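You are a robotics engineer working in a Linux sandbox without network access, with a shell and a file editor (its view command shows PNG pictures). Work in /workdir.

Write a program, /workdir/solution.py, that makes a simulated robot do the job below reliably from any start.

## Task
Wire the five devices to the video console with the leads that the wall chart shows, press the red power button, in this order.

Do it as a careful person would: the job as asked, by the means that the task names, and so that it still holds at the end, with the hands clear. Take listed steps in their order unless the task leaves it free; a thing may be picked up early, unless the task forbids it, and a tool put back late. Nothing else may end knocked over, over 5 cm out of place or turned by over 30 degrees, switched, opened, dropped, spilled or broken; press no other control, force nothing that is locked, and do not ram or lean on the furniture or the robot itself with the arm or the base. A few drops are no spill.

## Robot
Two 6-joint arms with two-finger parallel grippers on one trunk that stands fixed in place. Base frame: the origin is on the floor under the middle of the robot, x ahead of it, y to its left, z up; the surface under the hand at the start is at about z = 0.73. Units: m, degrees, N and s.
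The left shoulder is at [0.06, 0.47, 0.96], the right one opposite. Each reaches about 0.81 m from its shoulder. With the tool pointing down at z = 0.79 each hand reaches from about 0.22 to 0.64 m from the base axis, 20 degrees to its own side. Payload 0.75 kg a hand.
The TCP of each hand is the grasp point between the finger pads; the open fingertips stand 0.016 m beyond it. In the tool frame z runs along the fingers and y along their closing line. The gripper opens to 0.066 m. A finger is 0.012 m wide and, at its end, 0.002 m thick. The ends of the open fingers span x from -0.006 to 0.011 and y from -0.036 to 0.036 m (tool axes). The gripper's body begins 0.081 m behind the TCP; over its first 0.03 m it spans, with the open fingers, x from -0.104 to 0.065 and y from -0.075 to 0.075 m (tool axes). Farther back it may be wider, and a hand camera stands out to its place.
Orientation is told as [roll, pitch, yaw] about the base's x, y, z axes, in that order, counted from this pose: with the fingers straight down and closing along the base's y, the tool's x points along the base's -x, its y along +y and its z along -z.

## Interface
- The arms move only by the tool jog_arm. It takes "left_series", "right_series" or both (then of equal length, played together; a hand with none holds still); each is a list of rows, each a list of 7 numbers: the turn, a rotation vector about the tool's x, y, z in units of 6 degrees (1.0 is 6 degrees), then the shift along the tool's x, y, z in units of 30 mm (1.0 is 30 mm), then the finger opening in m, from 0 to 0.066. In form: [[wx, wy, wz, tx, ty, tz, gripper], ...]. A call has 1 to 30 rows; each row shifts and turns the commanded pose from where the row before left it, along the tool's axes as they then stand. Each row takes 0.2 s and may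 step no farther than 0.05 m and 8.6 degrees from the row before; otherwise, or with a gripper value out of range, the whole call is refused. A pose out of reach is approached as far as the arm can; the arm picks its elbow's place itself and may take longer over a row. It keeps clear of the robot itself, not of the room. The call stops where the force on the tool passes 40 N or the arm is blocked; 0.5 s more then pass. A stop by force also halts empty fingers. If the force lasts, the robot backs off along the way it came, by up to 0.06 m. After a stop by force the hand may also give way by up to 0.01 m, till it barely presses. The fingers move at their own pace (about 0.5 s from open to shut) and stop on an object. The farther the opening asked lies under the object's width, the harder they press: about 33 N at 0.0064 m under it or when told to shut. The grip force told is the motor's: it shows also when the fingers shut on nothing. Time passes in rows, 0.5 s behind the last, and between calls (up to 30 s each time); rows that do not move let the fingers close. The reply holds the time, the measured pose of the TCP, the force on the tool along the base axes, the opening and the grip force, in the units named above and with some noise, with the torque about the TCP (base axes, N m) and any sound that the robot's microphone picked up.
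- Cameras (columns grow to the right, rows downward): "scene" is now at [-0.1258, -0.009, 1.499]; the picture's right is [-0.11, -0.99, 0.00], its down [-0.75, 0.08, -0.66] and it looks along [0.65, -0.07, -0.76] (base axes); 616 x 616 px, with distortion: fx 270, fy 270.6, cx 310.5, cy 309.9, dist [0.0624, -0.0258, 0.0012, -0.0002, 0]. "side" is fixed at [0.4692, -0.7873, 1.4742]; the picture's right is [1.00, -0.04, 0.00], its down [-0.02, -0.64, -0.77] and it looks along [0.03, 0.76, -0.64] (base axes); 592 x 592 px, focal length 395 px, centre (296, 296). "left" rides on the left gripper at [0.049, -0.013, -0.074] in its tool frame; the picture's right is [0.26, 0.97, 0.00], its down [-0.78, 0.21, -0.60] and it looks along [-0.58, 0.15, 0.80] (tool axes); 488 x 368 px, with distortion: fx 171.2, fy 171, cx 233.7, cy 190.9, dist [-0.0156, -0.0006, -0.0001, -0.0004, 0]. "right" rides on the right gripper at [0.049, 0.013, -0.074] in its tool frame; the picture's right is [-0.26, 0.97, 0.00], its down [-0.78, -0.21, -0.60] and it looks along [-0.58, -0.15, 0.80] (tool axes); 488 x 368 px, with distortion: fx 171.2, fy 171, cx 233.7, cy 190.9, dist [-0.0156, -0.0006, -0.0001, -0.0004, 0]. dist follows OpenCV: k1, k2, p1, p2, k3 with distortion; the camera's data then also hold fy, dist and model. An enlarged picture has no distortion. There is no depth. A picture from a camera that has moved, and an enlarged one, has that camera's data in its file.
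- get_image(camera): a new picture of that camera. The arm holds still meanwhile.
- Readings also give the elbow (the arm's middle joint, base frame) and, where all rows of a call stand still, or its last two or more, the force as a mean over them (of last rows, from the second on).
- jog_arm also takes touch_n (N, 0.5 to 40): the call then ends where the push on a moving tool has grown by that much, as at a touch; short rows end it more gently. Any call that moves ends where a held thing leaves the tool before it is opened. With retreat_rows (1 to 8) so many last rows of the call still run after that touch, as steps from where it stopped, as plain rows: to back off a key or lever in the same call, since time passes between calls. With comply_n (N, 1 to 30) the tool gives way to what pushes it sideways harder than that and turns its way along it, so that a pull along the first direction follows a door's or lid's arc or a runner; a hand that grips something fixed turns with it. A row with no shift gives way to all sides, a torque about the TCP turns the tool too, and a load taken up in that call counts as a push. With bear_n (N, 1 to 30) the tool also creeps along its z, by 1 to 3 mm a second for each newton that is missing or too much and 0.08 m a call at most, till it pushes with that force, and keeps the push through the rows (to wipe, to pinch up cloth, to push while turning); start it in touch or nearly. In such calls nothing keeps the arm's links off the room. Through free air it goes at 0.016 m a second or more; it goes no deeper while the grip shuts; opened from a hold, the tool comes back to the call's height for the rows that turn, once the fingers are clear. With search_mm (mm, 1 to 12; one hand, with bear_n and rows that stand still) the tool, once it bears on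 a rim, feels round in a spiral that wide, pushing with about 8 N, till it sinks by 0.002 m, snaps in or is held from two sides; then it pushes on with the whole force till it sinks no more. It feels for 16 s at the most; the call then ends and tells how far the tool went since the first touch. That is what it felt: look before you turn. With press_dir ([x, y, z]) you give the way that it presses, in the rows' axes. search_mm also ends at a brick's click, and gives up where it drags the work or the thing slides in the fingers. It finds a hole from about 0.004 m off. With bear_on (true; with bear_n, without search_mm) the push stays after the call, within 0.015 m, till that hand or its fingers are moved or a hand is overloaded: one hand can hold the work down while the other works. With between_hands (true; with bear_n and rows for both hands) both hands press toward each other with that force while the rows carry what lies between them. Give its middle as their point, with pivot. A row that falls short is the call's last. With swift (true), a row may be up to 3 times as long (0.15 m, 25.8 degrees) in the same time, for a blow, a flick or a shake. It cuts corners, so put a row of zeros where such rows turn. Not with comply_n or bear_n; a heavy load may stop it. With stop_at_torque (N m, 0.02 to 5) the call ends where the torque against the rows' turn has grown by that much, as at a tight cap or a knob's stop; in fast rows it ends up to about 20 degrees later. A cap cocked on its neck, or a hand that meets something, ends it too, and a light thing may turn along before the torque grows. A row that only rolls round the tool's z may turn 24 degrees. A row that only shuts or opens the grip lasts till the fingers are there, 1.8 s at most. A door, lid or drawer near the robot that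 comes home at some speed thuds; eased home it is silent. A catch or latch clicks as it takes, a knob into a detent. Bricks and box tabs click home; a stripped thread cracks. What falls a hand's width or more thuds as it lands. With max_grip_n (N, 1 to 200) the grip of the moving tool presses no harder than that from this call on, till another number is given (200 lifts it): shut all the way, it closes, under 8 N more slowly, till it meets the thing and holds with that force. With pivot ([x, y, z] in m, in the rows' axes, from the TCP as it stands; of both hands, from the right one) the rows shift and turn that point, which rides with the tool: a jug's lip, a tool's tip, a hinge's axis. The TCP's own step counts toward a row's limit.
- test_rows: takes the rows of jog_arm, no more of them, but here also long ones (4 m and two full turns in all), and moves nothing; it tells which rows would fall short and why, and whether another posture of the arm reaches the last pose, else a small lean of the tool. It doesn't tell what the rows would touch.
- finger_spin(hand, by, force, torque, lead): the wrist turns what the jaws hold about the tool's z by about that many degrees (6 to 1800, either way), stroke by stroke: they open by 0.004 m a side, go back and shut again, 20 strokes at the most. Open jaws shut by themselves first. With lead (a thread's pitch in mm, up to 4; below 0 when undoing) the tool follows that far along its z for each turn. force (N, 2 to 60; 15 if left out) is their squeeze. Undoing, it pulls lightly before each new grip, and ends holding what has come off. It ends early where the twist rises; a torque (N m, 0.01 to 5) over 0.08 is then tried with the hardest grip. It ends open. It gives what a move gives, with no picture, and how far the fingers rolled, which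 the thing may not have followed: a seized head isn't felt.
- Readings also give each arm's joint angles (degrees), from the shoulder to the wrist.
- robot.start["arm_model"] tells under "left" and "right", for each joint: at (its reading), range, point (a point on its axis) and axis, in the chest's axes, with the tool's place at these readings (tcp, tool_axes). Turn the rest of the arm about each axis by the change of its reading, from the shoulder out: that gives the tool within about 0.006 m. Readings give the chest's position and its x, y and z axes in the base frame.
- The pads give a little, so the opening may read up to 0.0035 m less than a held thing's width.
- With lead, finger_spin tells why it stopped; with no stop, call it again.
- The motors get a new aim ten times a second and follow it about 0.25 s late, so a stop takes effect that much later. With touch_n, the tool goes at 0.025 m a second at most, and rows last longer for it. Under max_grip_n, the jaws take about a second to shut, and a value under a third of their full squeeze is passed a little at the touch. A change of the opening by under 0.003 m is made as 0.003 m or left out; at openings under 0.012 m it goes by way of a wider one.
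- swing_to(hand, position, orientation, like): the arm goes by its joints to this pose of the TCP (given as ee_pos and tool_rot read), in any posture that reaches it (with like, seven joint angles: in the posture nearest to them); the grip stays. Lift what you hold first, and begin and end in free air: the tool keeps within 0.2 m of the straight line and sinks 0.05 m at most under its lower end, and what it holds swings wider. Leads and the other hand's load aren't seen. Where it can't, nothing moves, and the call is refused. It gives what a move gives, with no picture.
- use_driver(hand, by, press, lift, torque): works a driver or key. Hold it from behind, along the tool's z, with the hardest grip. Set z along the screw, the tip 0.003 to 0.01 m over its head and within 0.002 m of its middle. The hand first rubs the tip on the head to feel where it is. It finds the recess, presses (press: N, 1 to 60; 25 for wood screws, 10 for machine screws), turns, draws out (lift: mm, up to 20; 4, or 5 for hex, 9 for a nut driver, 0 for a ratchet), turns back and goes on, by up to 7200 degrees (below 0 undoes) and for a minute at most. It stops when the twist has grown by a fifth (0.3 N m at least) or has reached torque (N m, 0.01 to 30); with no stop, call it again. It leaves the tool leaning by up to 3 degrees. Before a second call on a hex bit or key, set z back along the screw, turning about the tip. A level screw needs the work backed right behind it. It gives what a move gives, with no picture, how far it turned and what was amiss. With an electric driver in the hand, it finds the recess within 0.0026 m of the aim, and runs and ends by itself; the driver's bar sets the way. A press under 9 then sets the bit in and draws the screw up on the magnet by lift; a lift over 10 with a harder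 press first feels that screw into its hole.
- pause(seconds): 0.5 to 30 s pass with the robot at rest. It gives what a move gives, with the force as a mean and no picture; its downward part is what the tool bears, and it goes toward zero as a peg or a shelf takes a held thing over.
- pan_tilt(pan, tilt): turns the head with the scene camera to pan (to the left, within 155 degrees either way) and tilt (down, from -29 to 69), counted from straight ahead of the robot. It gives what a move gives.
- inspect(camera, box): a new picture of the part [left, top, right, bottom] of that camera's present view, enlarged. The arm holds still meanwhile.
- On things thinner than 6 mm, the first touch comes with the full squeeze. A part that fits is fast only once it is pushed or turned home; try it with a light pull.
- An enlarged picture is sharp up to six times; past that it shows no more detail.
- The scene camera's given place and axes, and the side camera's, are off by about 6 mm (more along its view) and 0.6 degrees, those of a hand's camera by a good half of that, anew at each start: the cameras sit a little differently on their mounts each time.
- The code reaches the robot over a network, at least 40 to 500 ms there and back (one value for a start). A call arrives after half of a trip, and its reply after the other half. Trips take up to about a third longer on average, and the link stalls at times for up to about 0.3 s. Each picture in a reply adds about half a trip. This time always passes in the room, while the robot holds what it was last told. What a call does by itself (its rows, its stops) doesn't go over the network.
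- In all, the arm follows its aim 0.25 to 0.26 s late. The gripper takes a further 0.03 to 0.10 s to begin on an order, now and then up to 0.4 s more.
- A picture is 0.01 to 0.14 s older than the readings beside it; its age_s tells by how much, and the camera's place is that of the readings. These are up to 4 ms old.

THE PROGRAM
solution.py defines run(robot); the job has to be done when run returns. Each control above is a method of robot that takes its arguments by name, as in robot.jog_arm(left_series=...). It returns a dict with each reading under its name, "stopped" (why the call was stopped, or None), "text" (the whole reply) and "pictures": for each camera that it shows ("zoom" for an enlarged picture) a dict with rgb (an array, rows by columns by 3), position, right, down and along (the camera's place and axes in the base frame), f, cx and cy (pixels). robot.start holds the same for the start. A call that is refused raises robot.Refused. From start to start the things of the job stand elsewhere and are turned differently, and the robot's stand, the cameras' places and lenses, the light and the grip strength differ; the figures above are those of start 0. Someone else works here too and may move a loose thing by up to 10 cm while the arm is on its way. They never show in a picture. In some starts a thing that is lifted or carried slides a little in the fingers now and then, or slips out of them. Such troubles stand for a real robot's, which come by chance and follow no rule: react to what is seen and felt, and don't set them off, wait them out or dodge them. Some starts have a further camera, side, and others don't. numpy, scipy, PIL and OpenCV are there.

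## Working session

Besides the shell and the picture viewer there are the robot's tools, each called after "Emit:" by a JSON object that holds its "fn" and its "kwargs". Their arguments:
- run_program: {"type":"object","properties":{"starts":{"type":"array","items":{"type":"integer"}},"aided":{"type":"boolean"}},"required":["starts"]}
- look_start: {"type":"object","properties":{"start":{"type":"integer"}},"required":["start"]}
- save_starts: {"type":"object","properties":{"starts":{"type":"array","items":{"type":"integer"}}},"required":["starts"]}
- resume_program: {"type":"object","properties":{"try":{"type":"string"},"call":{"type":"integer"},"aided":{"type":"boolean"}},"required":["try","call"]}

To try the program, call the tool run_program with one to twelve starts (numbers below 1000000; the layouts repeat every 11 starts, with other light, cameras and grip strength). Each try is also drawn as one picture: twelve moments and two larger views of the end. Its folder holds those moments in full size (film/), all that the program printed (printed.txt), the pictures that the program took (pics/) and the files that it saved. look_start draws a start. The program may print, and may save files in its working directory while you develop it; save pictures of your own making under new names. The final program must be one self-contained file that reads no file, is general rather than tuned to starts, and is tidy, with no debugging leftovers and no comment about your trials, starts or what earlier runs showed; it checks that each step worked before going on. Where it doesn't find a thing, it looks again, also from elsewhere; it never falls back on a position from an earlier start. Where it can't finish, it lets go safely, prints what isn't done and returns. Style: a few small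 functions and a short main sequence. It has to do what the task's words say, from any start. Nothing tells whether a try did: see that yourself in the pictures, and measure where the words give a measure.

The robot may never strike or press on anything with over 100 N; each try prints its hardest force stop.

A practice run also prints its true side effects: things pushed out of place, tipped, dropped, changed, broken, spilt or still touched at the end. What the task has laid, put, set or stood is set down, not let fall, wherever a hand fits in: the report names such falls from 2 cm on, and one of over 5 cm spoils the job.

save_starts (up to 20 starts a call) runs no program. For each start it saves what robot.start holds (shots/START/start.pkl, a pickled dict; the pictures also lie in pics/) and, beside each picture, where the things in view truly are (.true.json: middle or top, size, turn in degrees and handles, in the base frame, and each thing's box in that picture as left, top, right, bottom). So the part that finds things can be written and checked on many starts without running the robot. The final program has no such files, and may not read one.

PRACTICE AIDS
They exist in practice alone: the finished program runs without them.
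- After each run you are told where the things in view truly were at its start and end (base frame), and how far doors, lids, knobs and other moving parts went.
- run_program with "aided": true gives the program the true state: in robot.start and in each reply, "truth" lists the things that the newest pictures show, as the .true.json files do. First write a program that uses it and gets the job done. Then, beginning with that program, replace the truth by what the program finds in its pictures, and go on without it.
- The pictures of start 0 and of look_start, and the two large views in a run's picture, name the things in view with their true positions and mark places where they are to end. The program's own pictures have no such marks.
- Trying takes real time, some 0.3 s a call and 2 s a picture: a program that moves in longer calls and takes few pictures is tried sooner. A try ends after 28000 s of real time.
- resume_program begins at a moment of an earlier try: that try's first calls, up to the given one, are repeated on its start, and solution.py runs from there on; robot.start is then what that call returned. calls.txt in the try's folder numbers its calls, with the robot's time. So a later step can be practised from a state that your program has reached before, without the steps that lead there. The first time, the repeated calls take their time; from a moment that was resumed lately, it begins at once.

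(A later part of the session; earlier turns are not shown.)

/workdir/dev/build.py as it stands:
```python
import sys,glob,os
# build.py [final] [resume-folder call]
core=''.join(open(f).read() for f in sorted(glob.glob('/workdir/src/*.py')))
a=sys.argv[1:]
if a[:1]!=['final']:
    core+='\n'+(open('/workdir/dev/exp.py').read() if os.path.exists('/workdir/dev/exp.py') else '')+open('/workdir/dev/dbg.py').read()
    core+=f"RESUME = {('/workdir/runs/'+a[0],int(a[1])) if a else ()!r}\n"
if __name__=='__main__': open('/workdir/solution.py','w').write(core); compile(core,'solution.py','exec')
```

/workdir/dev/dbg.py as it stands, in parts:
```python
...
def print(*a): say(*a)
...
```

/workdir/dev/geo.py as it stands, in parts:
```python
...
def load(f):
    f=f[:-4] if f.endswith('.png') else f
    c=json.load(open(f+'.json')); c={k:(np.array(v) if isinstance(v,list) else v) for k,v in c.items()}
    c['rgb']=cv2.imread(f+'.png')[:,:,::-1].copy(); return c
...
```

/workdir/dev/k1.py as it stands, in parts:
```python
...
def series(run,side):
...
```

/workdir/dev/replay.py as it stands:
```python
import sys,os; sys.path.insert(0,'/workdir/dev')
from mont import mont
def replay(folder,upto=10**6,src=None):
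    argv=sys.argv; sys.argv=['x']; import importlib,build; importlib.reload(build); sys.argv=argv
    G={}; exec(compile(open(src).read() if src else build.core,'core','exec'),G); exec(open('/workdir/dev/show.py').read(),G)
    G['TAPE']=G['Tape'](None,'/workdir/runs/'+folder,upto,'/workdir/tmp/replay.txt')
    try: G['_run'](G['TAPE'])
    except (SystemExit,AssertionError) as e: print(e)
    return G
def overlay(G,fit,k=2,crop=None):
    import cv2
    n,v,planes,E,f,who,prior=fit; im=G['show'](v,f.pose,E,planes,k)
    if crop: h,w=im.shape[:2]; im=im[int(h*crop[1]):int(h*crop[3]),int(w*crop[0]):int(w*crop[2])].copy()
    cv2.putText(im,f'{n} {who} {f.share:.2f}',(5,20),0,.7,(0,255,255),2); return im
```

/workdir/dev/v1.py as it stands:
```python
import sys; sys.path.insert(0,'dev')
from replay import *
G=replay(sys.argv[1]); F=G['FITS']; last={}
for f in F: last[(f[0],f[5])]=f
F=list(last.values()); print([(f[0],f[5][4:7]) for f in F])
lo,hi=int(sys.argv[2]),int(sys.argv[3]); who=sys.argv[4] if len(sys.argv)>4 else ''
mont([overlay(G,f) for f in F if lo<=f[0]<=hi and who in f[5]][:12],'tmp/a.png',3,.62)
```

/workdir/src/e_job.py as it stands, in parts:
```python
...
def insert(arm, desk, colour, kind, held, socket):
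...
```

```bash
cd /workdir && cat runs/011_start0/log.txt | cut -c1-200
```

```text
[14]   locate l True [-203  160  252] moved [-11.34  -4.58  14.44] [-0.30 -0.49 -2.30] share 0.94
[14]   locate l True [-155   96  174] moved [-3.97  0.63 -3.26] [ 0.53 -0.27 -0.60] share 0.94
[14]   locate l True [-126  194  134] moved [-1.85  0.37  0.23] [ 0.06  0.44 -0.51] share 0.99
[14] ===== red studio camera [-49.48 303.12   5.50   0.00   0.00  15.00]
[16]   locate l True [-63 298  62] moved [ 0.60  1.46 -2.74] [ 0.06 -0.12  0.02] share 0.99
[17] spot [ 0.83 -0.97 -2.23  0.04 -0.04 -0.09] 1.0
[17]    truth lying est [-62.44 298.67   3.26] true [-50.11 297.82  -3.97] est-true [-12.32   0.85   7.23] base [ 462.00  307.00  735.00]
[21] down [-0.44  1.00  1.06] [-0.80  0.50  1.50]
[22] held [-0.45  0.00  1.08  0.00  0.00  0.00] 0.0192
[26]   locate l True [-45 171  38] moved [ 0.23  0.45 -0.05] [-0.15 -0.25 -0.21] share 0.89
[27] fit [ 0.54  0.05 -0.79 -0.10 -1.47 -1.22] 0.8582
[27]    truth held est [-38.96 171.55  23.90] true [-27.46 168.76  17.03] est-true [-11.50   2.79   6.87] base [ 485.00  178.00  756.00]
[28]   glide [-11.40  -1.03  -0.23  -0.01  -0.04   0.11]
[29]   glide [-7.24  0.08  0.18  0.00 -0.06  0.11]
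[30]   glide [-4.50  0.18  0.58  0.01 -0.07  0.12]
[31]   glide [-1.77  0.87 -0.41  0.01 -0.08  0.12]
[32] touch (0, 0) [ 1.95 -0.89 -0.29  0.10  0.10  0.08] [-4.60  3.70  2.20]
[33] light [ 2.73 -0.83 -0.46  0.09  0.29 -0.01] [-8.80  2.60  2.60]
[35]   locate l True [-45 168  40] moved [ 0.22  0.25  0.08] [-0.04 -0.09 -0.06] share 0.93
[36] fit [-0.01 -0.01  0.01 -0.07 -0.09  0.16] 0.8947
[36]    truth held est [-39.35 168.66  25.54] true [-27.47 166.76  19.03] est-true [-11.88   1.89   6.51] base [ 485.00  176.00  758.00]
[37]   glide [-10.91  -0.83   1.29   0.13   0.14   0.06]
[38]   glide [-6.83 -0.61  1.61  0.15  0.12  0.07]
[39]   glide [-4.81  0.38  1.02  0.15  0.12  0.07]
[40]   glide [-3.10  0.40  0.98  0.15  0.20  0.07]
[41] touch (0, 0.001) [ 2.24 -0.81 -0.16  0.24  0.28 -0.07] [-4.20  2.50  2.30]
[42] light [ 2.74 -0.80 -0.08  0.15  0.36 -0.01] [-5.60  0.40 -4.00]
[44]   locate l True [-44 170  41] moved [-0.09  0.10 -0.07] [-0.02 -0.05 -0.03] share 0.92
[45] fit [ 0.01  0.06 -0.01 -0.03 -0.01  0.25] 0.9104
[45]    truth held est [-38.87 170.68  26.35] true [-27.46 167.76  20.03] est-true [-11.41   2.92   6.32] base [ 485.00  177.00  759.00]
[46]   glide [-10.44   1.32  -1.31  -0.08  -0.09   0.18]
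[47]   glide [-7.08 -0.57 -1.04 -0.16 -0.22  0.04]
[48]   glide [-4.42 -0.01 -0.63 -0.15 -0.23  0.14]
[49]   glide [-1.40 -0.09 -1.67 -0.06 -0.14  0.10]
[50] touch (0, -0.001) [ 1.65 -0.66 -0.84 -0.14 -0.17 -0.04] [-3.50  1.50  0.70]
[51] light [ 2.77 -0.89 -0.78  0.21  0.12  0.06] [-6.90  2.60  3.20]
[53]   locate l True [-45 169  40] moved [-0.04  0.07  0.03] [-0.01 -0.10 -0.00] share 0.9
[54] fit [-0.16  0.00  0.43  0.07 -1.09  0.22] 0.9104
[54]    truth held est [-39.66 169.57  26.03] true [-28.47 166.77  19.03] est-true [-11.19   2.80   7.00] base [ 484.00  176.00  758.00]
[55]   glide [-12.13   2.32   0.38   0.02   0.03   0.18]
[56]   glide [-6.98  0.24 -0.82  0.03  0.01  0.19]
[57]   glide [-5.13  1.00 -0.21  0.13  0.00  0.24]
[58]   glide [-1.47  0.37  1.02  0.05 -0.03  0.20]
[59] touch (0.001, 0) [ 1.84 -0.20 -0.52  0.05  0.05  0.01] [-4.90  1.70  3.00]
[60] light [ 3.26 -0.54 -0.38  0.23  0.43  0.11] [-6.60  2.20  0.40]
[62]   locate l True [-45 170  40] moved [ 0.01  0.07 -0.03] [-0.01 -0.05  0.00] share 0.9
[63] fit [-0.15  0.01  0.27  0.11 -0.58  0.22] 0.8963
[63]    truth held est [-40.41 170.69  25.94] true [-28.46 168.77  19.03] est-true [-11.95   1.92   6.91] base [ 484.00  178.00  758.00]
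[64]   glide [-11.59   1.01   0.57   0.01   0.05   0.38]
[65]   glide [-6.52 -0.86  0.78  0.02  0.02  0.39]
[66]   glide [-4.62 -1.95 -1.02  0.03  0.01  0.39]
[67]   glide [-0.90  0.08  1.06  0.22  0.09  0.49]
[68] touch (-0.001, 0) [ 1.57 -1.16 -0.19  0.13  0.18  0.65] [-10.40   5.10   6.50]
[69] light [ 1.57 -1.22 -0.23  0.39  0.47  0.49] [-11.60   3.00   5.20]
[71]   locate l True [-45 166  39] moved [-0.07  0.02 -0.12] [ 0.00  0.02 -0.01] share 0.91
[72] fit [-0.06  0.01  0.05  0.01 -0.03  0.11] 0.9111
[72]    truth held est [-40.36 166.18  25.05] true [-28.47 163.77  18.03] est-true [-11.89   2.41   7.02] base [ 484.00  173.00  757.00]
[73]   glide [-10.90  -1.16   2.18  -0.06   0.12   0.25]
[74]   glide [-8.12  1.09  1.55  0.31  0.13  0.33]
[75]   glide [-4.91  0.16  0.90  0.23  0.02  0.09]
[76]   glide [-2.16  0.32  1.78  0.23  0.10  0.19]
[77] touch (0, 0.002) [ 1.63 -1.10  0.20  0.41  0.47  0.10] [-6.20  2.30  2.10]
[78] light [ 2.14 -0.83  0.47  0.32  0.75  0.37] [-5.50  1.30 -6.00]
[80]   locate l True [-43 169  43] moved [ 0.07  0.08 -0.00] [-0.01 -0.01 -0.02] share 0.89
[81] fit [ 0.10  0.05 -0.40 -0.07  1.05  0.09] 0.903
[81]    truth held est [-38.59 169.18  28.41] true [-26.47 166.76  22.03] est-true [-12.12   2.42   6.38] base [ 486.00  176.00  761.00]
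[82]   glide [-9.09 -0.95 -1.22  0.26 -0.05 -0.24]
[83]   glide [-7.48  0.55 -2.66  0.17  0.04  0.02]
[84]   glide [-4.95  0.87 -2.35 -0.00  0.02  0.13]
[85]   glide [-2.33 -0.01 -2.35 -0.09  0.01  0.19]
[86] touch (0, -0.002) [ 1.75 -0.85 -1.70  0.10  0.17  0.10] [-5.60  2.00  2.50]
[87] light [ 1.94 -1.05 -1.78  0.36  0.56  0.05] [-12.60   5.50   5.00]
[88] the red plug did not find the studio camera socket
[93] ===== yellow key light [-96.81  -8.58   6.00   0.00   0.00  25.00]
[95]   locate l True [-116  -17   62] moved [-0.59 -0.46  2.01] [-0.35  0.15  0.15] share 0.96
[96] spot [-1.26 -0.34 -1.02 -0.00 -0.24  0.44] 1.0
[96]    truth lying est [-110.46  -15.44    4.93] true [-97.96 -17.05  -2.97] est-true [-12.50   1.61   7.90] base [415.00  -8.00 736.00]
[100] down [ 0.71 -0.81  0.32] [-2.00  4.10  0.80]
[101] held [ 0.78  0.00  0.31  0.00  0.00  0.00] 0.0106
[105]   locate l True [-52 253  38] moved [ 0.06 -0.12 -0.79] [ 0.09 -0.04  0.09] share 0.95
[106] fit [ 0.32  0.26 -0.15  0.02 -1.33  0.34] 0.8264
[106]    truth held est [-45.00 253.58  23.77] true [-33.24 251.78  17.03] est-true [-11.76   1.80   6.74] base [ 479.00  261.00  756.00]
[107]   glide [-10.82   0.09  -0.28  -0.10   0.30   0.20]
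[108]   glide [-7.98  0.95 -0.79 -0.00  0.30  0.25]
[109]   glide [-5.12 -0.66  0.06 -0.08  0.27  0.21]
[110]   glide [-1.65  0.18  0.25  0.02  0.34  0.17]
[111] touch (0, 0) [ 2.11 -0.08 -0.55  0.03  0.41  0.38] [-7.80  1.40  5.80]
[112] light [ 4.38 -0.23 -0.23  0.04  0.39  0.18] [-7.60  1.30  4.00]
[113] push 8 [ 6.09 -0.30 -0.19 -0.22  0.37  0.34] [-11.20   1.10   2.70]
[114] push 12 [ 6.92 -0.28 -0.33 -0.13  0.47  0.30] [-14.00   1.60   2.60]
[115]    HEARD heard: snap
[115] push 16 [10.99 -0.42 -0.24 -0.38  0.34  0.26] [-11.00  -0.70  -1.80]
[116] push 20 [11.49 -0.49 -0.29 -0.37  0.24  0.16] [-14.70  -0.50  -6.10]
[117] push 24 [11.50 -0.51 -0.33 -0.37  0.33  0.06] [-16.20   0.60  -6.10]
[118] push 28 [11.59 -0.61 -0.36 -0.37  0.14  0.16] [-20.30  -1.80  -5.60]
[119] push 32 [11.59 -0.63 -0.39 -0.37  0.24  0.06] [-19.50  -1.10  -6.60]
[120] slack [11.42  0.07  0.12 -0.28  0.23  0.01] [ 1.40 -3.00 -5.30]
[121]   locate l True [-20 255  40] moved [-0.34 -0.02 -0.31] [ 0.01  0.02  0.02] share 0.97
[122] fit [ 0.01 -0.09  0.19  0.02 -0.94 -0.33] 0.7984
[122]    truth held est [-12.97 255.12  25.85] true [ -1.23 252.69  19.03] est-true [-11.73   2.42   6.82] base [ 511.00  262.00  758.00]
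[122] home [11.03 -0.02  0.14 -0.21 -0.69 -0.33]
[126]   locate l True [-38 256  81] moved [ 0.04  0.01 -0.13] [ 0.02 -0.01 -0.12] share 0.96
[127] inserted [ 0.48  0.01  0.17 -0.07 -0.29 -0.20] 1.0
[127]    truth in est [-13.52 255.06  26.10] true [ -1.23 252.69  19.03] est-true [-12.29   2.37   7.07] base [ 511.00  262.00  758.00]
[131] ===== green console MIC [-13.00 139.26   6.00   0.00   0.00  -1.00]
[139]   locate r True [-205 -158  253] moved [-11.72   2.84  13.15] [ 0.61  1.23  1.73] share 0.98
[139]   locate r True [-158 -105  169] moved [-1.74 -6.75 -0.90] [ 0.30  0.20  1.11] share 0.88
[139]   locate r True [-123 -205  131] moved [-0.75  1.05 -0.48] [-0.64  0.43 -0.55] share 0.94
[139] ===== white video drive [ -94.47 -195.25    5.00    0.00    0.00   26.50]
[141]   locate r True [-114 -200   60] moved [-3.51  0.64 -1.81] [ 0.43 -0.07  0.13] share 0.88
[142] spot [ 3.55  0.19 -2.21 -0.01 -0.02  2.24] 0.5444
[142]    truth lying est [-104.09 -200.47    2.78] true [ -97.47 -205.05   -3.97] est-true [-6.62  4.58  6.76] base [ 416.00 -196.00  735.00]
[146] down [-0.56 -0.65  0.23] [-4.30 -3.80  7.20]
[147] held [-1.19  0.00  0.05  0.00  0.00  0.00] 0.015
[151]   locate r True [ -47 -334   39] moved [-0.47  0.90 -0.88] [ 0.17 -0.26  0.07] share 0.93
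[152] fit [-0.03 -0.25 -0.01  0.00  0.05  0.08] 0.0301
[152]    truth held est [ -42.40 -333.88   24.07] true [ -37.82 -337.21   17.03] est-true [-4.58  3.33  7.04] base [ 476.00 -328.00  756.00]
[153]   glide [-11.77  -0.97  -0.29   0.52   0.24  -0.65]
[154]   glide [-7.14 -0.44 -0.11  0.54  0.32 -0.54]
[155]   glide [-4.80  0.47 -0.41  0.55  0.31 -0.64]
[156]   glide [-1.35  0.22 -0.40  0.55  0.30 -0.63]
[157] touch (0, 0) [ 3.01 -1.39 -0.20  0.48  0.29 -0.57] [-1.60 -0.50  0.20]
[158] light [ 7.14  0.28  2.80  0.39 -0.02 -0.42] [-3.60 -1.40  1.80]
[159] push 8 [ 7.16  0.75  2.08  0.69  0.65 -0.86] [-16.30  -1.30   4.40]
[160] push 12 [ 6.92  0.84  1.84  0.60  0.75 -0.81] [-14.70   2.00  -1.50]
[161] push 16 [ 7.01  0.71  1.99  0.44  0.85 -0.81] [-16.60   1.80  -2.80]
[162] push 20 [ 7.23  0.71  2.13  0.52  0.75 -0.86] [-21.90   0.60  -1.90]
[163] push 24 [ 7.36  0.65  1.99  0.42  0.56 -0.91] [-31.80  -0.70   0.20]
[164] push 28 [ 7.43  0.70  2.02  0.35  0.75 -0.56] [-29.20   0.50  -0.60]
[165] push 32 [ 7.63  0.53  2.22  0.52  0.75 -1.06] [-34.00  -0.20  -0.30]
[166] slack [ 7.10  1.22  3.30  0.59  0.35 -0.12] [ 0.80  0.00 -0.60]
[167]   locate r True [ -20 -335   44] moved [ 0.94 -0.49 -0.28] [ 0.01 -0.14  0.04] share 0.99
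[168] fit [-0.33 -0.47 -1.06  0.01 -0.06 -0.02] 0.0593
[168]    truth held est [ -16.04 -335.29   28.19] true [ -12.82 -338.28   23.03] est-true [-3.21  2.99  5.16] base [ 501.00 -329.00  762.00]
[168] home [ 7.46  0.33  2.15  0.56  0.09 -0.19]
[172]   locate r True [ -41 -337   85] moved [-0.43 -0.19 -0.34] [ 0.01  0.15  0.04] share 0.97
[173] inserted [-0.07 -0.21 -0.03  0.00  0.00  0.14] 0.0392
[173]    truth in est [ -14.57 -335.94   25.97] true [ -21.82 -336.25   -1.97] est-true [  7.25   0.31  27.94] base [ 492.00 -327.00  737.00]
[177] ===== blue preview screen [ -84.39 -344.23    5.50    0.00    0.00   13.50]
[179]   locate r True [-103 -345   64] moved [ 0.01  0.08  0.67] [ 0.06 -0.14 -0.06] share 1.0
[180] spot [-1.83  2.77 -3.11 -0.03  0.01  8.06] 0.7264
[180]    truth lying est [-100.30 -347.30    2.39] true [ -89.85 -349.07   -3.97] est-true [-10.45   1.78   6.37] base [ 424.00 -340.00  735.00]
[184] down [ 0.93  2.46 -3.36] [-0.30 -1.10  1.50]
[185] held [ 1.40  0.00 -3.22  0.00  0.00  0.00] 0.0189
[189]   locate r True [ -46 -250   44] moved [ 0.65 -0.24 -0.50] [-0.19  0.05 -0.14] share 1.0
[190] fit [ 0.34 -0.60 -0.31 -0.25 -1.97 -1.13] 0.9118
[190]    truth held est [ -38.60 -250.55   25.35] true [ -27.59 -253.24   18.03] est-true [-11.00   2.69   7.32] base [ 486.00 -244.00  757.00]
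[191]   glide [-10.67  -2.20   0.05  -0.84   0.79  -2.97]
[192]   glide [-7.25 -2.68 -0.06 -0.83  0.79 -3.06]
[193]   glide [-4.49 -1.60  0.18 -0.83  0.69 -2.96]
[194]   glide [-2.42 -1.25 -0.36 -0.82  0.78 -2.95]
[195] touch (0, 0) [ 0.85 -1.86 -1.55 -0.97  1.18 -3.03] [-6.10 -2.10  2.10]
[196] light [ 2.65 -0.65 -0.56 -0.89  0.98 -2.89] [-7.20 -0.60 -0.30]
[198]   locate r True [ -47 -243   46] moved [ 0.06 -0.01  0.28] [-0.02  0.04 -0.07] share 0.92
[199] fit [ 0.10  0.04  0.31 -0.08 -1.15  0.17] 0.8986
[199]    truth held est [ -40.40 -243.86   27.24] true [ -29.58 -246.23   20.03] est-true [-10.82   2.38   7.21] base [ 484.00 -237.00  759.00]
[200]   glide [-12.45  -0.90   1.99  -0.55   0.85  -3.06]
[201]   glide [-6.57 -0.85  2.83 -0.46  0.74 -3.00]
[202]   glide [-4.49 -1.77  2.29 -0.54  0.84 -3.05]
[203]   glide [-2.58 -2.53  2.09 -0.53  0.84 -3.05]
[204] touch (0, 0.001) [ 0.84 -1.56 -0.64 -0.60  1.13 -2.98] [-6.50 -1.60  2.20]
[205] light [ 1.66 -1.04 -0.14 -0.60  1.13 -2.78] [-7.40  0.00 -0.40]
[207]   locate r True [ -46 -243   46] moved [ 0.11  0.04  0.07] [-0.00  0.05  0.00] share 0.92
[208] fit [ 0.05  0.04 -0.01  0.01 -0.11  0.17] 0.8913
[208]    truth held est [ -40.11 -243.92   27.23] true [ -29.58 -246.23   20.03] est-true [-10.54   2.31   7.20] base [ 484.00 -237.00  759.00]
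[209]   glide [-11.61  -3.27   0.05  -0.91   0.72  -2.97]
[210]   glide [-7.17 -1.60 -0.15 -0.73  0.71 -3.07]
[211]   glide [-4.86 -2.14 -0.36 -0.54  0.79 -2.98]
[212]   glide [-2.53 -0.81 -0.26 -0.44  0.78 -2.83]
[213] touch (0, -0.001) [ 1.97 -0.33 -0.29 -0.42  0.87 -2.63] [-4.20 -1.10  3.40]
[214] light [ 3.27 -0.30 -0.32 -0.51  0.88 -2.97] [-8.60 -1.50  2.80]
[216]   locate r True [ -46 -243   45] moved [-0.12 -0.04 -0.09] [-0.02  0.03 -0.02] share 0.89
[217] fit [ 0.04  0.02  0.08 -0.03 -0.34  0.13] 0.8849
[217]    truth held est [ -39.64 -243.42   25.83] true [ -28.58 -246.24   19.03] est-true [-11.06   2.82   6.80] base [ 485.00 -237.00  758.00]
[218]   glide [-9.46 -0.13  1.42 -0.51  0.78 -3.02]
[219]   glide [-7.85  0.16  1.31 -0.59  0.78 -3.06]
[220]   glide [-5.43 -0.90  1.11 -0.58  0.78 -3.06]
[221]   glide [-2.71 -1.24  1.31 -0.58  0.77 -3.05]
[222] touch (0.001, 0) [ 1.64 -0.47  0.01 -0.65  0.97 -2.99] [-4.80 -1.60  2.80]
[223] light [ 2.81 -0.35  0.06 -0.73  1.07 -2.93] [-6.00 -0.70  1.00]
[225]   locate r True [ -45 -243   47] moved [ 0.01  0.01  0.01] [-0.00  0.02 -0.01] share 0.94
[226] fit [-0.03  0.02 -0.16  0.02  0.49  0.10] 0.8613
[226]    truth held est [ -39.37 -243.62   28.05] true [ -28.58 -246.24   21.03] est-true [-10.80   2.62   7.02] base [ 485.00 -237.00  760.00]
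[227]   glide [-9.61 -3.51  0.75 -0.60  0.70 -2.79]
[228]   glide [-8.36 -2.94  1.58 -0.51  0.60 -2.94]
[229]   glide [-5.04 -1.55  1.68 -0.50  0.59 -2.84]
[230]   glide [-2.26 -2.84  1.83 -0.58  0.69 -2.88]
[231] touch (-0.001, 0) [ 0.86 -3.27 -0.59 -0.56  0.98 -2.87] [-5.40 -1.40  1.60]
[232] light [ 0.92 -3.08 -1.18 -0.63  1.38 -2.91] [-10.50  -1.30   2.00]
[234]   locate r True [ -45 -245   47] moved [ 0.01  0.03  0.00] [-0.00  0.03 -0.00] share 1.0
[235] fit [ 0.05 -0.01 -0.05 -0.06 -0.04  0.02] 0.8841
[235]    truth held est [ -38.41 -245.58   28.12] true [ -27.58 -248.24   21.03] est-true [-10.83   2.66   7.09] base [ 486.00 -239.00  760.00]
[236]   glide [-10.88  -2.46   2.47  -0.67   0.71  -3.07]
[237]   glide [-7.11 -1.21  2.51 -0.58  0.60 -3.12]
[238]   glide [-4.89 -2.26  2.61 -0.57  0.60 -3.12]
[239]   glide [-3.29 -2.00  2.60 -0.57  0.59 -3.02]
[240] touch (0, 0.002) [ 1.45 -0.90  1.17 -0.63  0.89 -2.95] [-2.80 -1.10  0.30]
[241] light [ 2.13 -0.94  0.40 -0.61  1.27 -2.74] [-6.50 -1.40 -0.20]
[243]   locate r True [ -46 -242   50] moved [-0.00  0.03  0.00] [-0.00  0.03  0.00] share 0.98
[244] fit [-0.11  0.03 -0.54  0.05  1.69  0.11] 0.8897
[244]    truth held est [ -39.39 -242.51   30.65] true [ -28.57 -245.24   24.03] est-true [-10.82   2.72   6.62] base [ 485.00 -236.00  763.00]
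[245]   glide [-10.00  -1.02  -0.70  -0.51   0.76  -3.01]
[246]   glide [-6.95 -1.02 -0.36 -0.42  0.65 -2.96]
[247]   glide [-5.13 -1.94 -0.56 -0.59  0.65 -2.95]
[248]   glide [-2.62 -1.86 -0.57 -0.58  0.65 -2.85]
[249] touch (0, -0.002) [ 0.91 -2.16 -2.00 -0.64  0.94 -2.78] [-5.30 -1.90  1.60]
[250] light [ 1.11 -2.21 -2.00 -0.47  0.94 -3.19] [-8.90 -1.00  2.00]
[251] the blue plug did not find the preview screen socket
```

```bash
cd /workdir && python3 dev/v1.py 011_start0 90 200 plug | cut -c1-300; python3 - <<'E'
import pickle
t=pickle.load(open('/workdir/runs/011_start0/tape.pkl','rb'))
for n in (15,21,25,88,94,104,140,150,178,184,188,251,253):
    r=t['calls'][n-1][2]; print(n,t['calls'][n-1][0],r.get('left_joint angles'),r.get('right_joint angles'))
print(t['calls'][114][2]['text'][-400:]); print(t['calls'][114][2].keys())
E
```

```text
[(5, 'row'), (10, 'fin'), (12, 'fin'), (14, 'fin'), (14, 'row'), (16, 'row'), (17, 'plu'), (26, 'row'), (27, 'plu'), (35, 'row'), (36, 'plu'), (44, 'row'), (45, 'plu'), (53, 'row'), (54, 'plu'), (62, 'row'), (63, 'plu'), (71, 'row'), (72, 'plu'), (80, 'row'), (81, 'plu'), (95, 'row'), (96, 'plu'), (
15 jog_arm [30.7, 25.2, 0.0, 118.9, -58.9, 25.5, 101.5] [19.6, -34.2, 0.0, 132.0, -11.5, 54.2, 24.3]
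21 jog_arm [31.3, 32.0, 0.0, 118.4, -70.3, 23.4, 113.8] [19.6, -34.2, 0.0, 132.0, -11.5, 54.2, 24.3]
25 jog_arm [41.3, 37.6, 0.0, 99.4, -45.8, 28.4, 83.0] [19.5, -34.2, 0.0, 132.1, -11.5, 54.2, 24.3]
88 jog_arm [41.1, 38.3, 0.0, 96.4, -37.6, 31.2, 75.1] [19.4, -34.4, 0.0, 132.1, -11.5, 54.2, 24.1]
94 jog_arm [62.8, 63.2, 0.0, 41.7, -30.5, 77.8, 98.4] [19.4, -34.4, 0.0, 132.1, -11.5, 54.2, 24.1]
104 jog_arm [32.7, 31.0, 0.0, 113.8, -59.5, 19.3, 91.1] [19.4, -34.4, 0.0, 132.1, -11.5, 54.2, 24.1]
140 jog_arm [19.1, -34.5, 0.0, 132.0, -10.6, 54.4, 23.4] [42.3, 25.0, 0.0, 120.2, -61.2, 9.3, 75.9]
150 jog_arm [19.0, -34.5, 0.0, 132.1, -10.6, 54.5, 23.4] [24.5, 28.1, 0.0, 120.2, -73.5, 12.4, 96.2]
178 jog_arm [18.9, -34.6, 0.0, 132.1, -10.6, 54.5, 23.3] [23.0, 17.0, 0.0, 134.4, -112.0, 5.4, 121.7]
184 jog_arm [18.9, -34.6, 0.0, 132.1, -10.6, 54.5, 23.3] [20.8, 24.8, 0.0, 134.8, -171.3, 10.0, 174.2]
188 jog_arm [18.9, -34.6, 0.0, 132.1, -10.6, 54.5, 23.3] [36.7, 32.6, 0.0, 108.4, -52.4, 24.6, 86.4]
251 jog_arm [18.9, -34.7, 0.0, 132.1, -10.6, 54.5, 23.2] [36.9, 32.4, 0.0, 107.8, -48.4, 24.4, 82.3]
253 jog_arm [18.9, -34.7, 0.0, 132.1, -10.6, 54.5, 23.2] [40.9, 17.7, 0.0, 113.1, -37.7, 33.2, 74.0]
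]
right_ft_torque: [0.0, -0.06, 0.0]
right_grip_width: 0.0659
right_grip_force: 0.0
right_joint angles: [19.4, -34.4, 0.0, 132.1, -11.5, 54.2, 24.1]
right_elbow: [-0.0529, -0.51, 1.2411]
left joints allow a turn about the tool's z of: [240.0, -100.0]
chest position: [-0.0002, 0.0, 0.9599]
chest axes: [[1.0, 0.0, 0.0001], [0.0, 1.0, 0.0], [-0.0001, 0.0, 1.0]]
head pan, tilt: [0.0, 45.0]
heard: snap
dict_keys(['stopped', 'text', 'time', 'left_ee_pos', 'left_tool_rot', 'left_force', 'left_mean force', 'left_ft_torque', 'left_grip_width', 'left_grip_force', 'left_joint angles', 'left_elbow', 'right_ee_pos', 'right_tool_rot', 'right_force', 'right_mean force', 'right_ft_torque', 'right_grip_width', 'right_grip_force', 'right_joint angles', 'right_elbow', "left joints allow a turn about the tool's z of", 'chest position', 'chest axes', 'head pan, tilt', 'heard', 'truth', 'pictures'])
```

View /workdir/tmp/a.png

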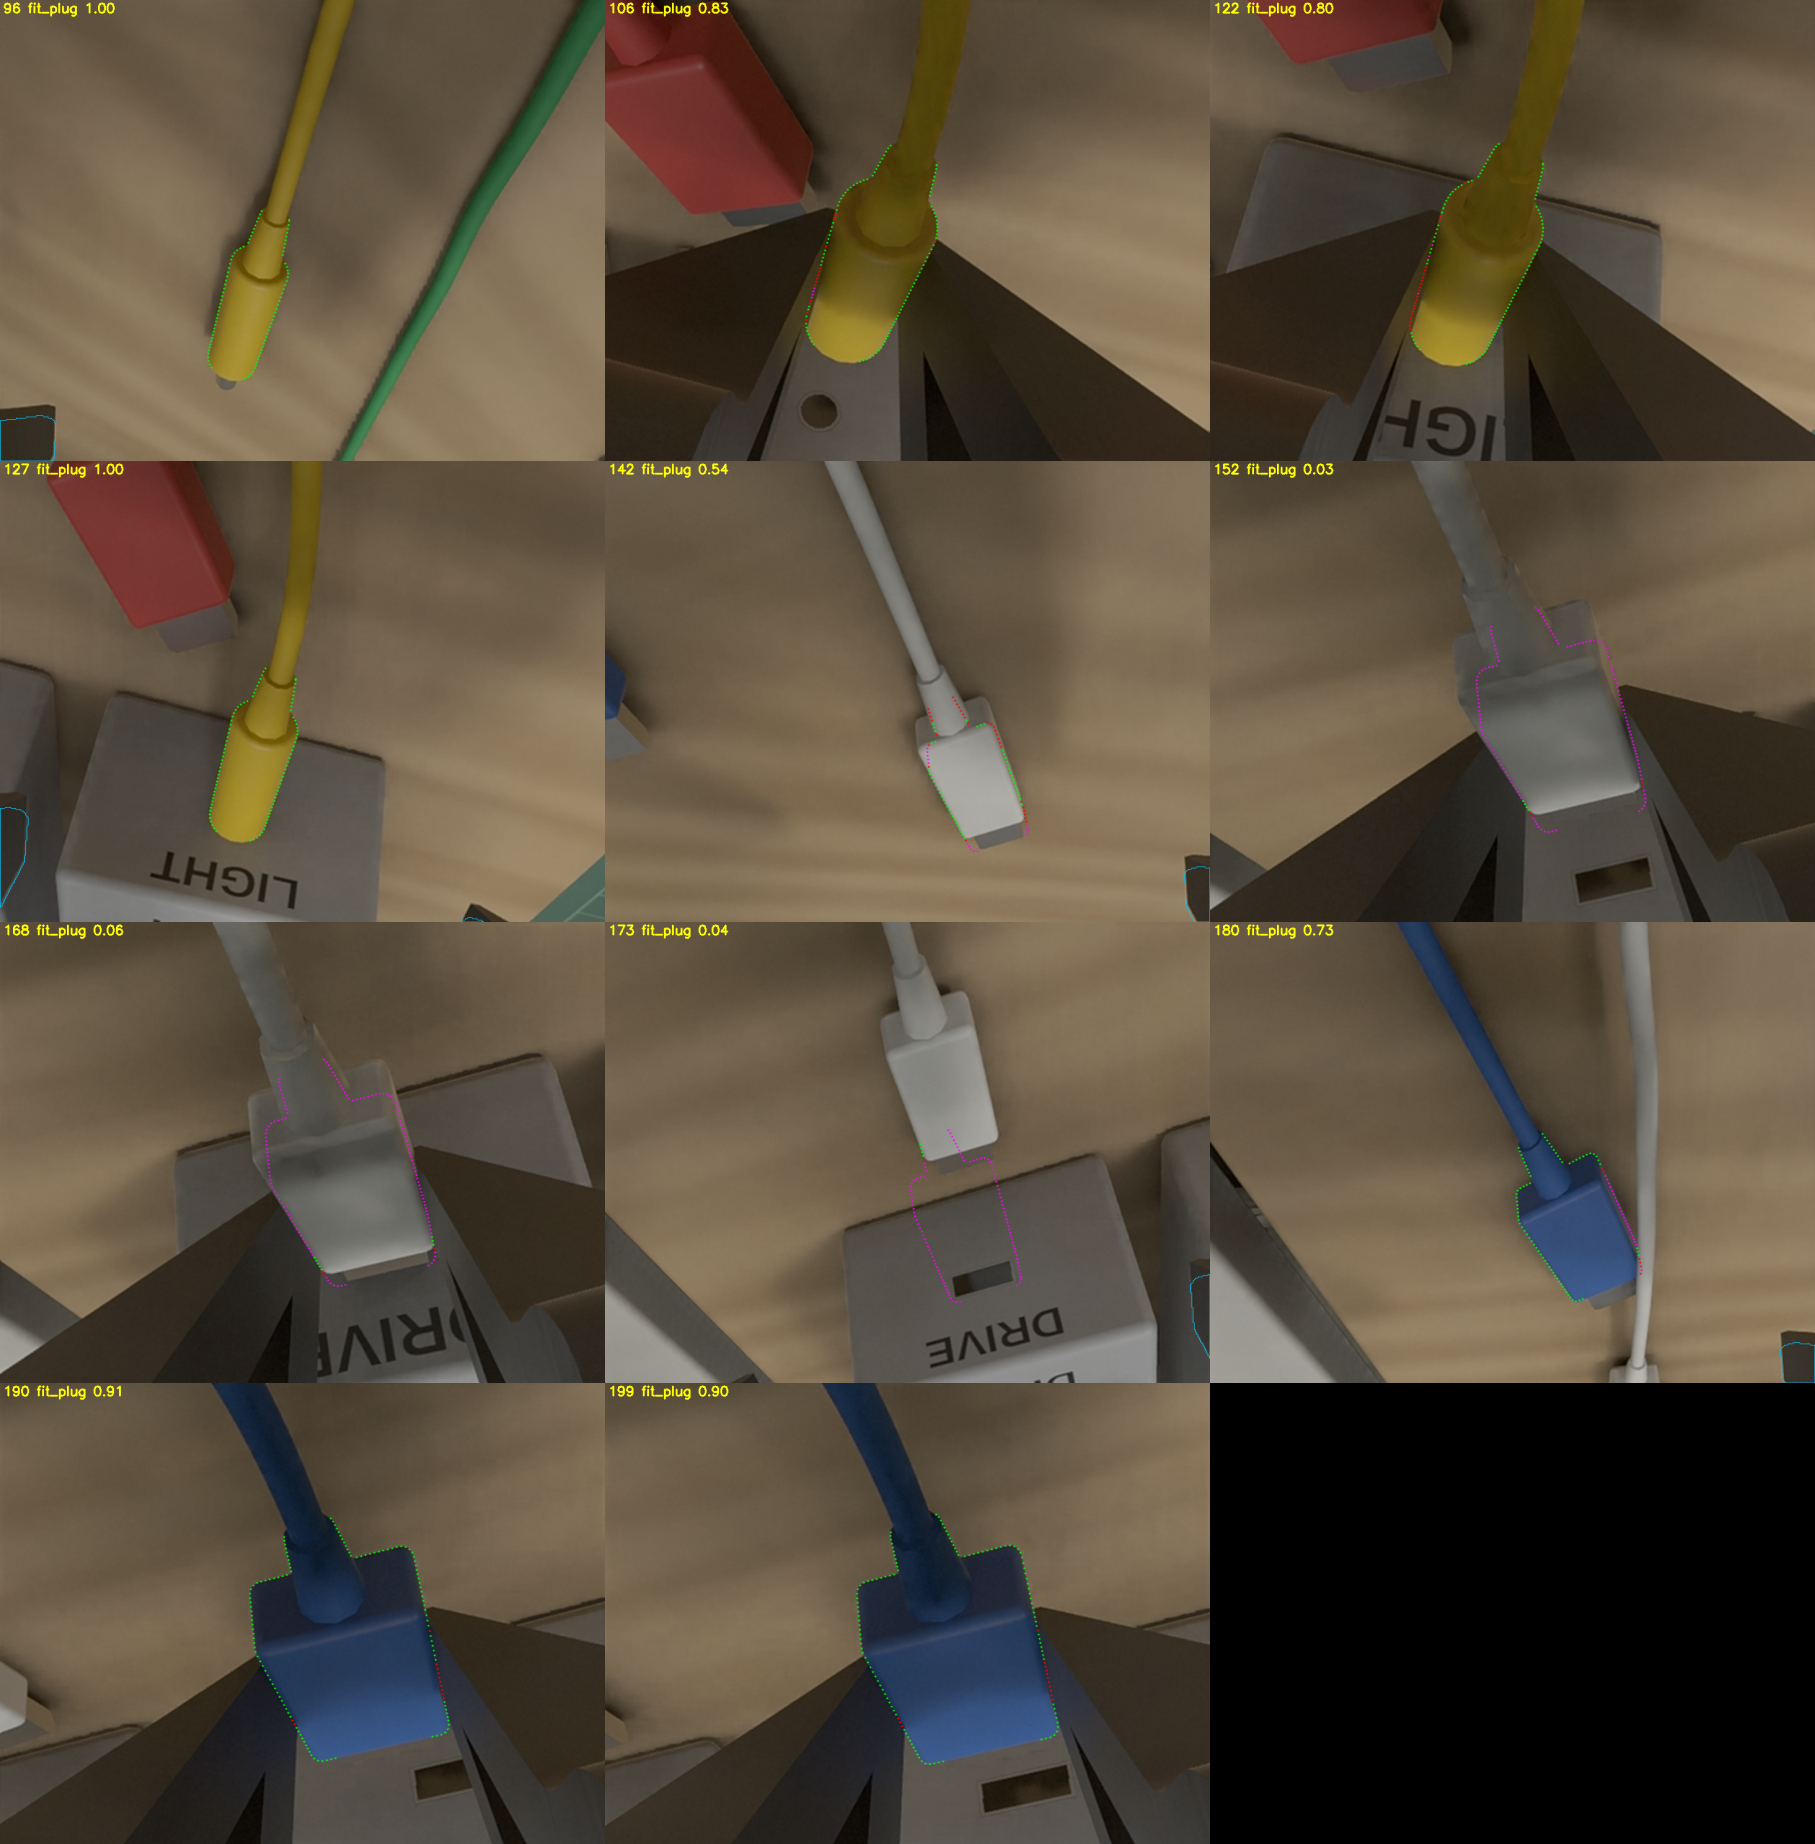

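View /workdir/runs/011_start0/film.png

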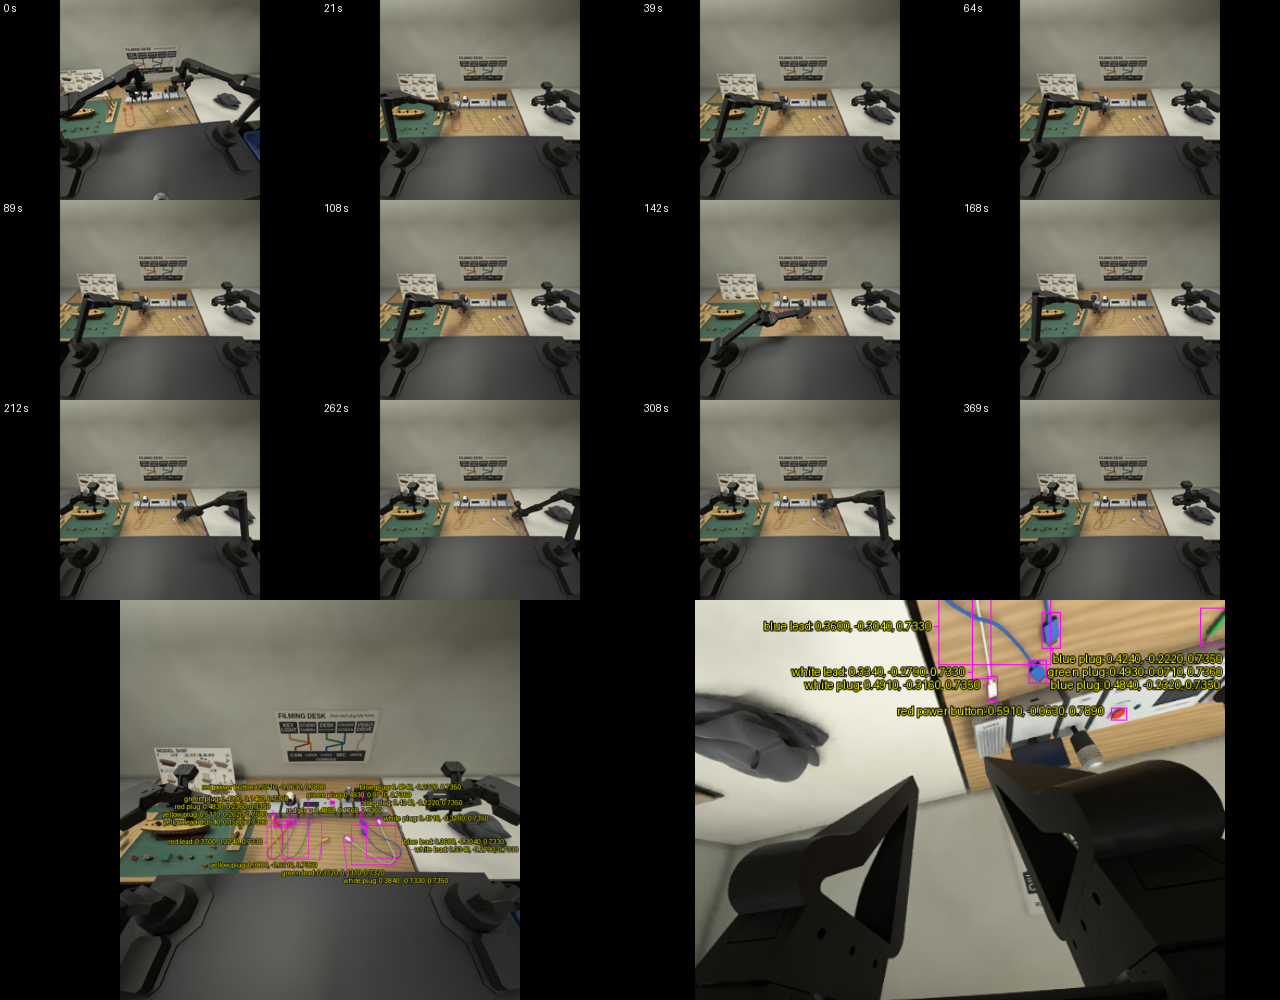

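```bash
cd /workdir && cat > dev/k2.py <<'E'
import sys; sys.path.insert(0,'dev'); sys.argv=['x']
from k1 import *
t=pickle.load(open('runs/011_start0/tape.pkl','rb'))
for side,ns in (('left',(15,18,20,21,24,25,29,31,94,97,99,104,108,110)),('right',(140,143,145,149,150,154,156,178,181,182,183,184,185,186,187,188,192,194))):
  for n,q,l,tau,F in series('011_start0',side):
    if n in ns: print(side[0],n,'q',np.degrees(q).round(),'lead',np.degrees(l))
for n in (183,184,186): print([l for l in t['calls'][n-1][2]['text'].split('\n') if not l.startswith(('left_','right_','chest','head','time'))])
print(t['start']['arm_model']['right']['axis'])
E
python3 dev/k2.py
```

```text
l 15 q [ 31.00  25.00 119.00 -59.00  25.00 102.00] lead [ 0.62  0.61  0.48 -1.65  0.50  1.44]
l 18 q [ 31.00  27.00 119.00 -63.00  25.00 106.00] lead [ 0.18  0.57  0.33 -0.96  0.19  0.26]
l 20 q [ 31.00  30.00 119.00 -67.00  24.00 111.00] lead [ 0.26  0.39  0.53 -0.97  0.22  0.53]
l 21 q [ 31.00  32.00 118.00 -70.00  23.00 114.00] lead [-0.30  0.29  0.15 -2.07  0.08  1.91]
l 24 q [ 43.00  36.00 102.00 -49.00  28.00  87.00] lead [ 0.36  0.34 -0.26 -0.53  0.10  0.13]
l 25 q [ 41.00  38.00  99.00 -46.00  28.00  83.00] lead [-0.27  0.34 -0.34 -0.86  0.24  0.55]
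l 29 q [ 41.00  39.00  96.00 -40.00  31.00  78.00] lead [-0.47  0.34 -0.48 -0.23  0.36 -0.38]
l 31 q [ 40.00  39.00  94.00 -39.00  31.00  77.00] lead [-0.37  0.42 -0.62 -0.14  0.45 -0.39]
l 94 q [ 63.00  63.00  42.00 -31.00  78.00  98.00] lead [ 0.10  0.22  0.62 -0.29 -0.47  0.25]
l 97 q [ 63.00  65.00  40.00 -31.00  77.00  99.00] lead [ 0.12  0.41 -0.07 -0.50 -0.40  0.66]
l 99 q [ 63.00  67.00  40.00 -31.00  76.00 100.00] lead [ 0.31  0.01  1.27 -0.27 -0.74  0.36]
l 104 q [ 33.00  31.00 114.00 -59.00  19.00  91.00] lead [-0.50  0.80 -0.93 -0.07  0.63 -0.77]
l 108 q [ 31.00  32.00 110.00 -48.00  20.00  78.00] lead [-0.61  0.68 -0.76 -0.87  0.08 -0.03]
l 110 q [ 31.00  33.00 109.00 -46.00  21.00  75.00] lead [-0.68  0.75 -0.69 -1.23 -0.12  0.36]
r 140 q [ 42.00  25.00 120.00 -61.00   9.00  76.00] lead [ 0.01  0.24  0.47  1.15 -0.43 -1.40]
r 143 q [ 41.00  28.00 120.00 -65.00   7.00  76.00] lead [-0.16  0.46 -0.35  0.51  0.08 -0.20]
r 145 q [ 41.00  30.00 119.00 -87.00   6.00  98.00] lead [-0.43  0.39  0.52  1.90 -0.08 -1.72]
r 149 q [ 25.00  27.00 123.00 -80.00  13.00 104.00] lead [ 0.10  0.33 -0.17 -1.68  0.13  1.18]
r 150 q [ 24.00  28.00 120.00 -74.00  12.00  96.00] lead [-0.42  0.42 -0.37 -0.60  0.63  0.21]
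r 154 q [ 24.00  29.00 118.00 -66.00  13.00  88.00] lead [-0.41  0.50 -0.67  0.82  0.51 -1.26]
r 156 q [ 23.00  29.00 116.00 -63.00  13.00  85.00] lead [-0.54  0.33 -0.47  0.79  0.31 -1.42]
r 178 q [  23.00   17.00  134.00 -111.00    5.00  120.00] lead [-0.35  0.75  0.56 -5.24  0.39  4.78]
r 181 q [  21.00   19.00  135.00 -171.00    5.00  174.00] lead [ -1.62   1.64   0.57 -17.62   1.74  14.21]
r 182 q [  21.00   21.00  135.00 -172.00    6.00  175.00] lead [ -2.19   3.16  -0.51 -16.09   2.71  11.99]
r 183 q [  21.00   22.00  135.00 -174.00    8.00  176.00] lead [ -2.35   3.08  -0.77 -14.26   2.51  10.50]
r 184 q [  21.00   25.00  135.00 -171.00   10.00  174.00] lead [ -2.14   3.25  -1.11 -15.61   2.48  11.43]
r 185 q [  21.00   25.00  135.00 -172.00   10.00  175.00] lead [ -2.11   3.22  -1.03 -14.71   2.55  10.65]
r 186 q [ 38.00  28.00 111.00 -49.00  26.00  83.00] lead [-0.75  1.70  0.76 -4.44 -3.46  2.52]
r 187 q [ 38.00  31.00 111.00 -54.00  25.00  89.00] lead [-0.47  1.69  0.87 -5.01 -3.62  2.84]
r 188 q [ 37.00  33.00 108.00 -52.00  25.00  86.00] lead [-1.06  1.44  0.33 -3.39 -3.14  1.01]
r 192 q [ 36.00  33.00 105.00 -43.00  26.00  76.00] lead [-0.90  1.36  0.45 -1.81 -3.50 -0.38]
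r 194 q [ 36.00  34.00 104.00 -42.00  26.00  74.00] lead [-0.95  1.24  0.57 -1.59 -3.56 -0.54]
["right joints allow a turn about the tool's z of: [0.0, -350.0]"]
["right joints allow a turn about the tool's z of: [0.0, -350.0]"]
["right joints allow a turn about the tool's z of: [90.0, -260.0]"]
[[0.0, 0.0, 1.0], [-0.6526, 0.7577, 0.0], [0.0, 0.0, 0.0], [-0.6526, 0.7577, 0.0], [0.7577, 0.6526, -0.0043], [-0.6526, 0.7577, 0.0007], [-0.0171, -0.0137, -0.9998]]
```

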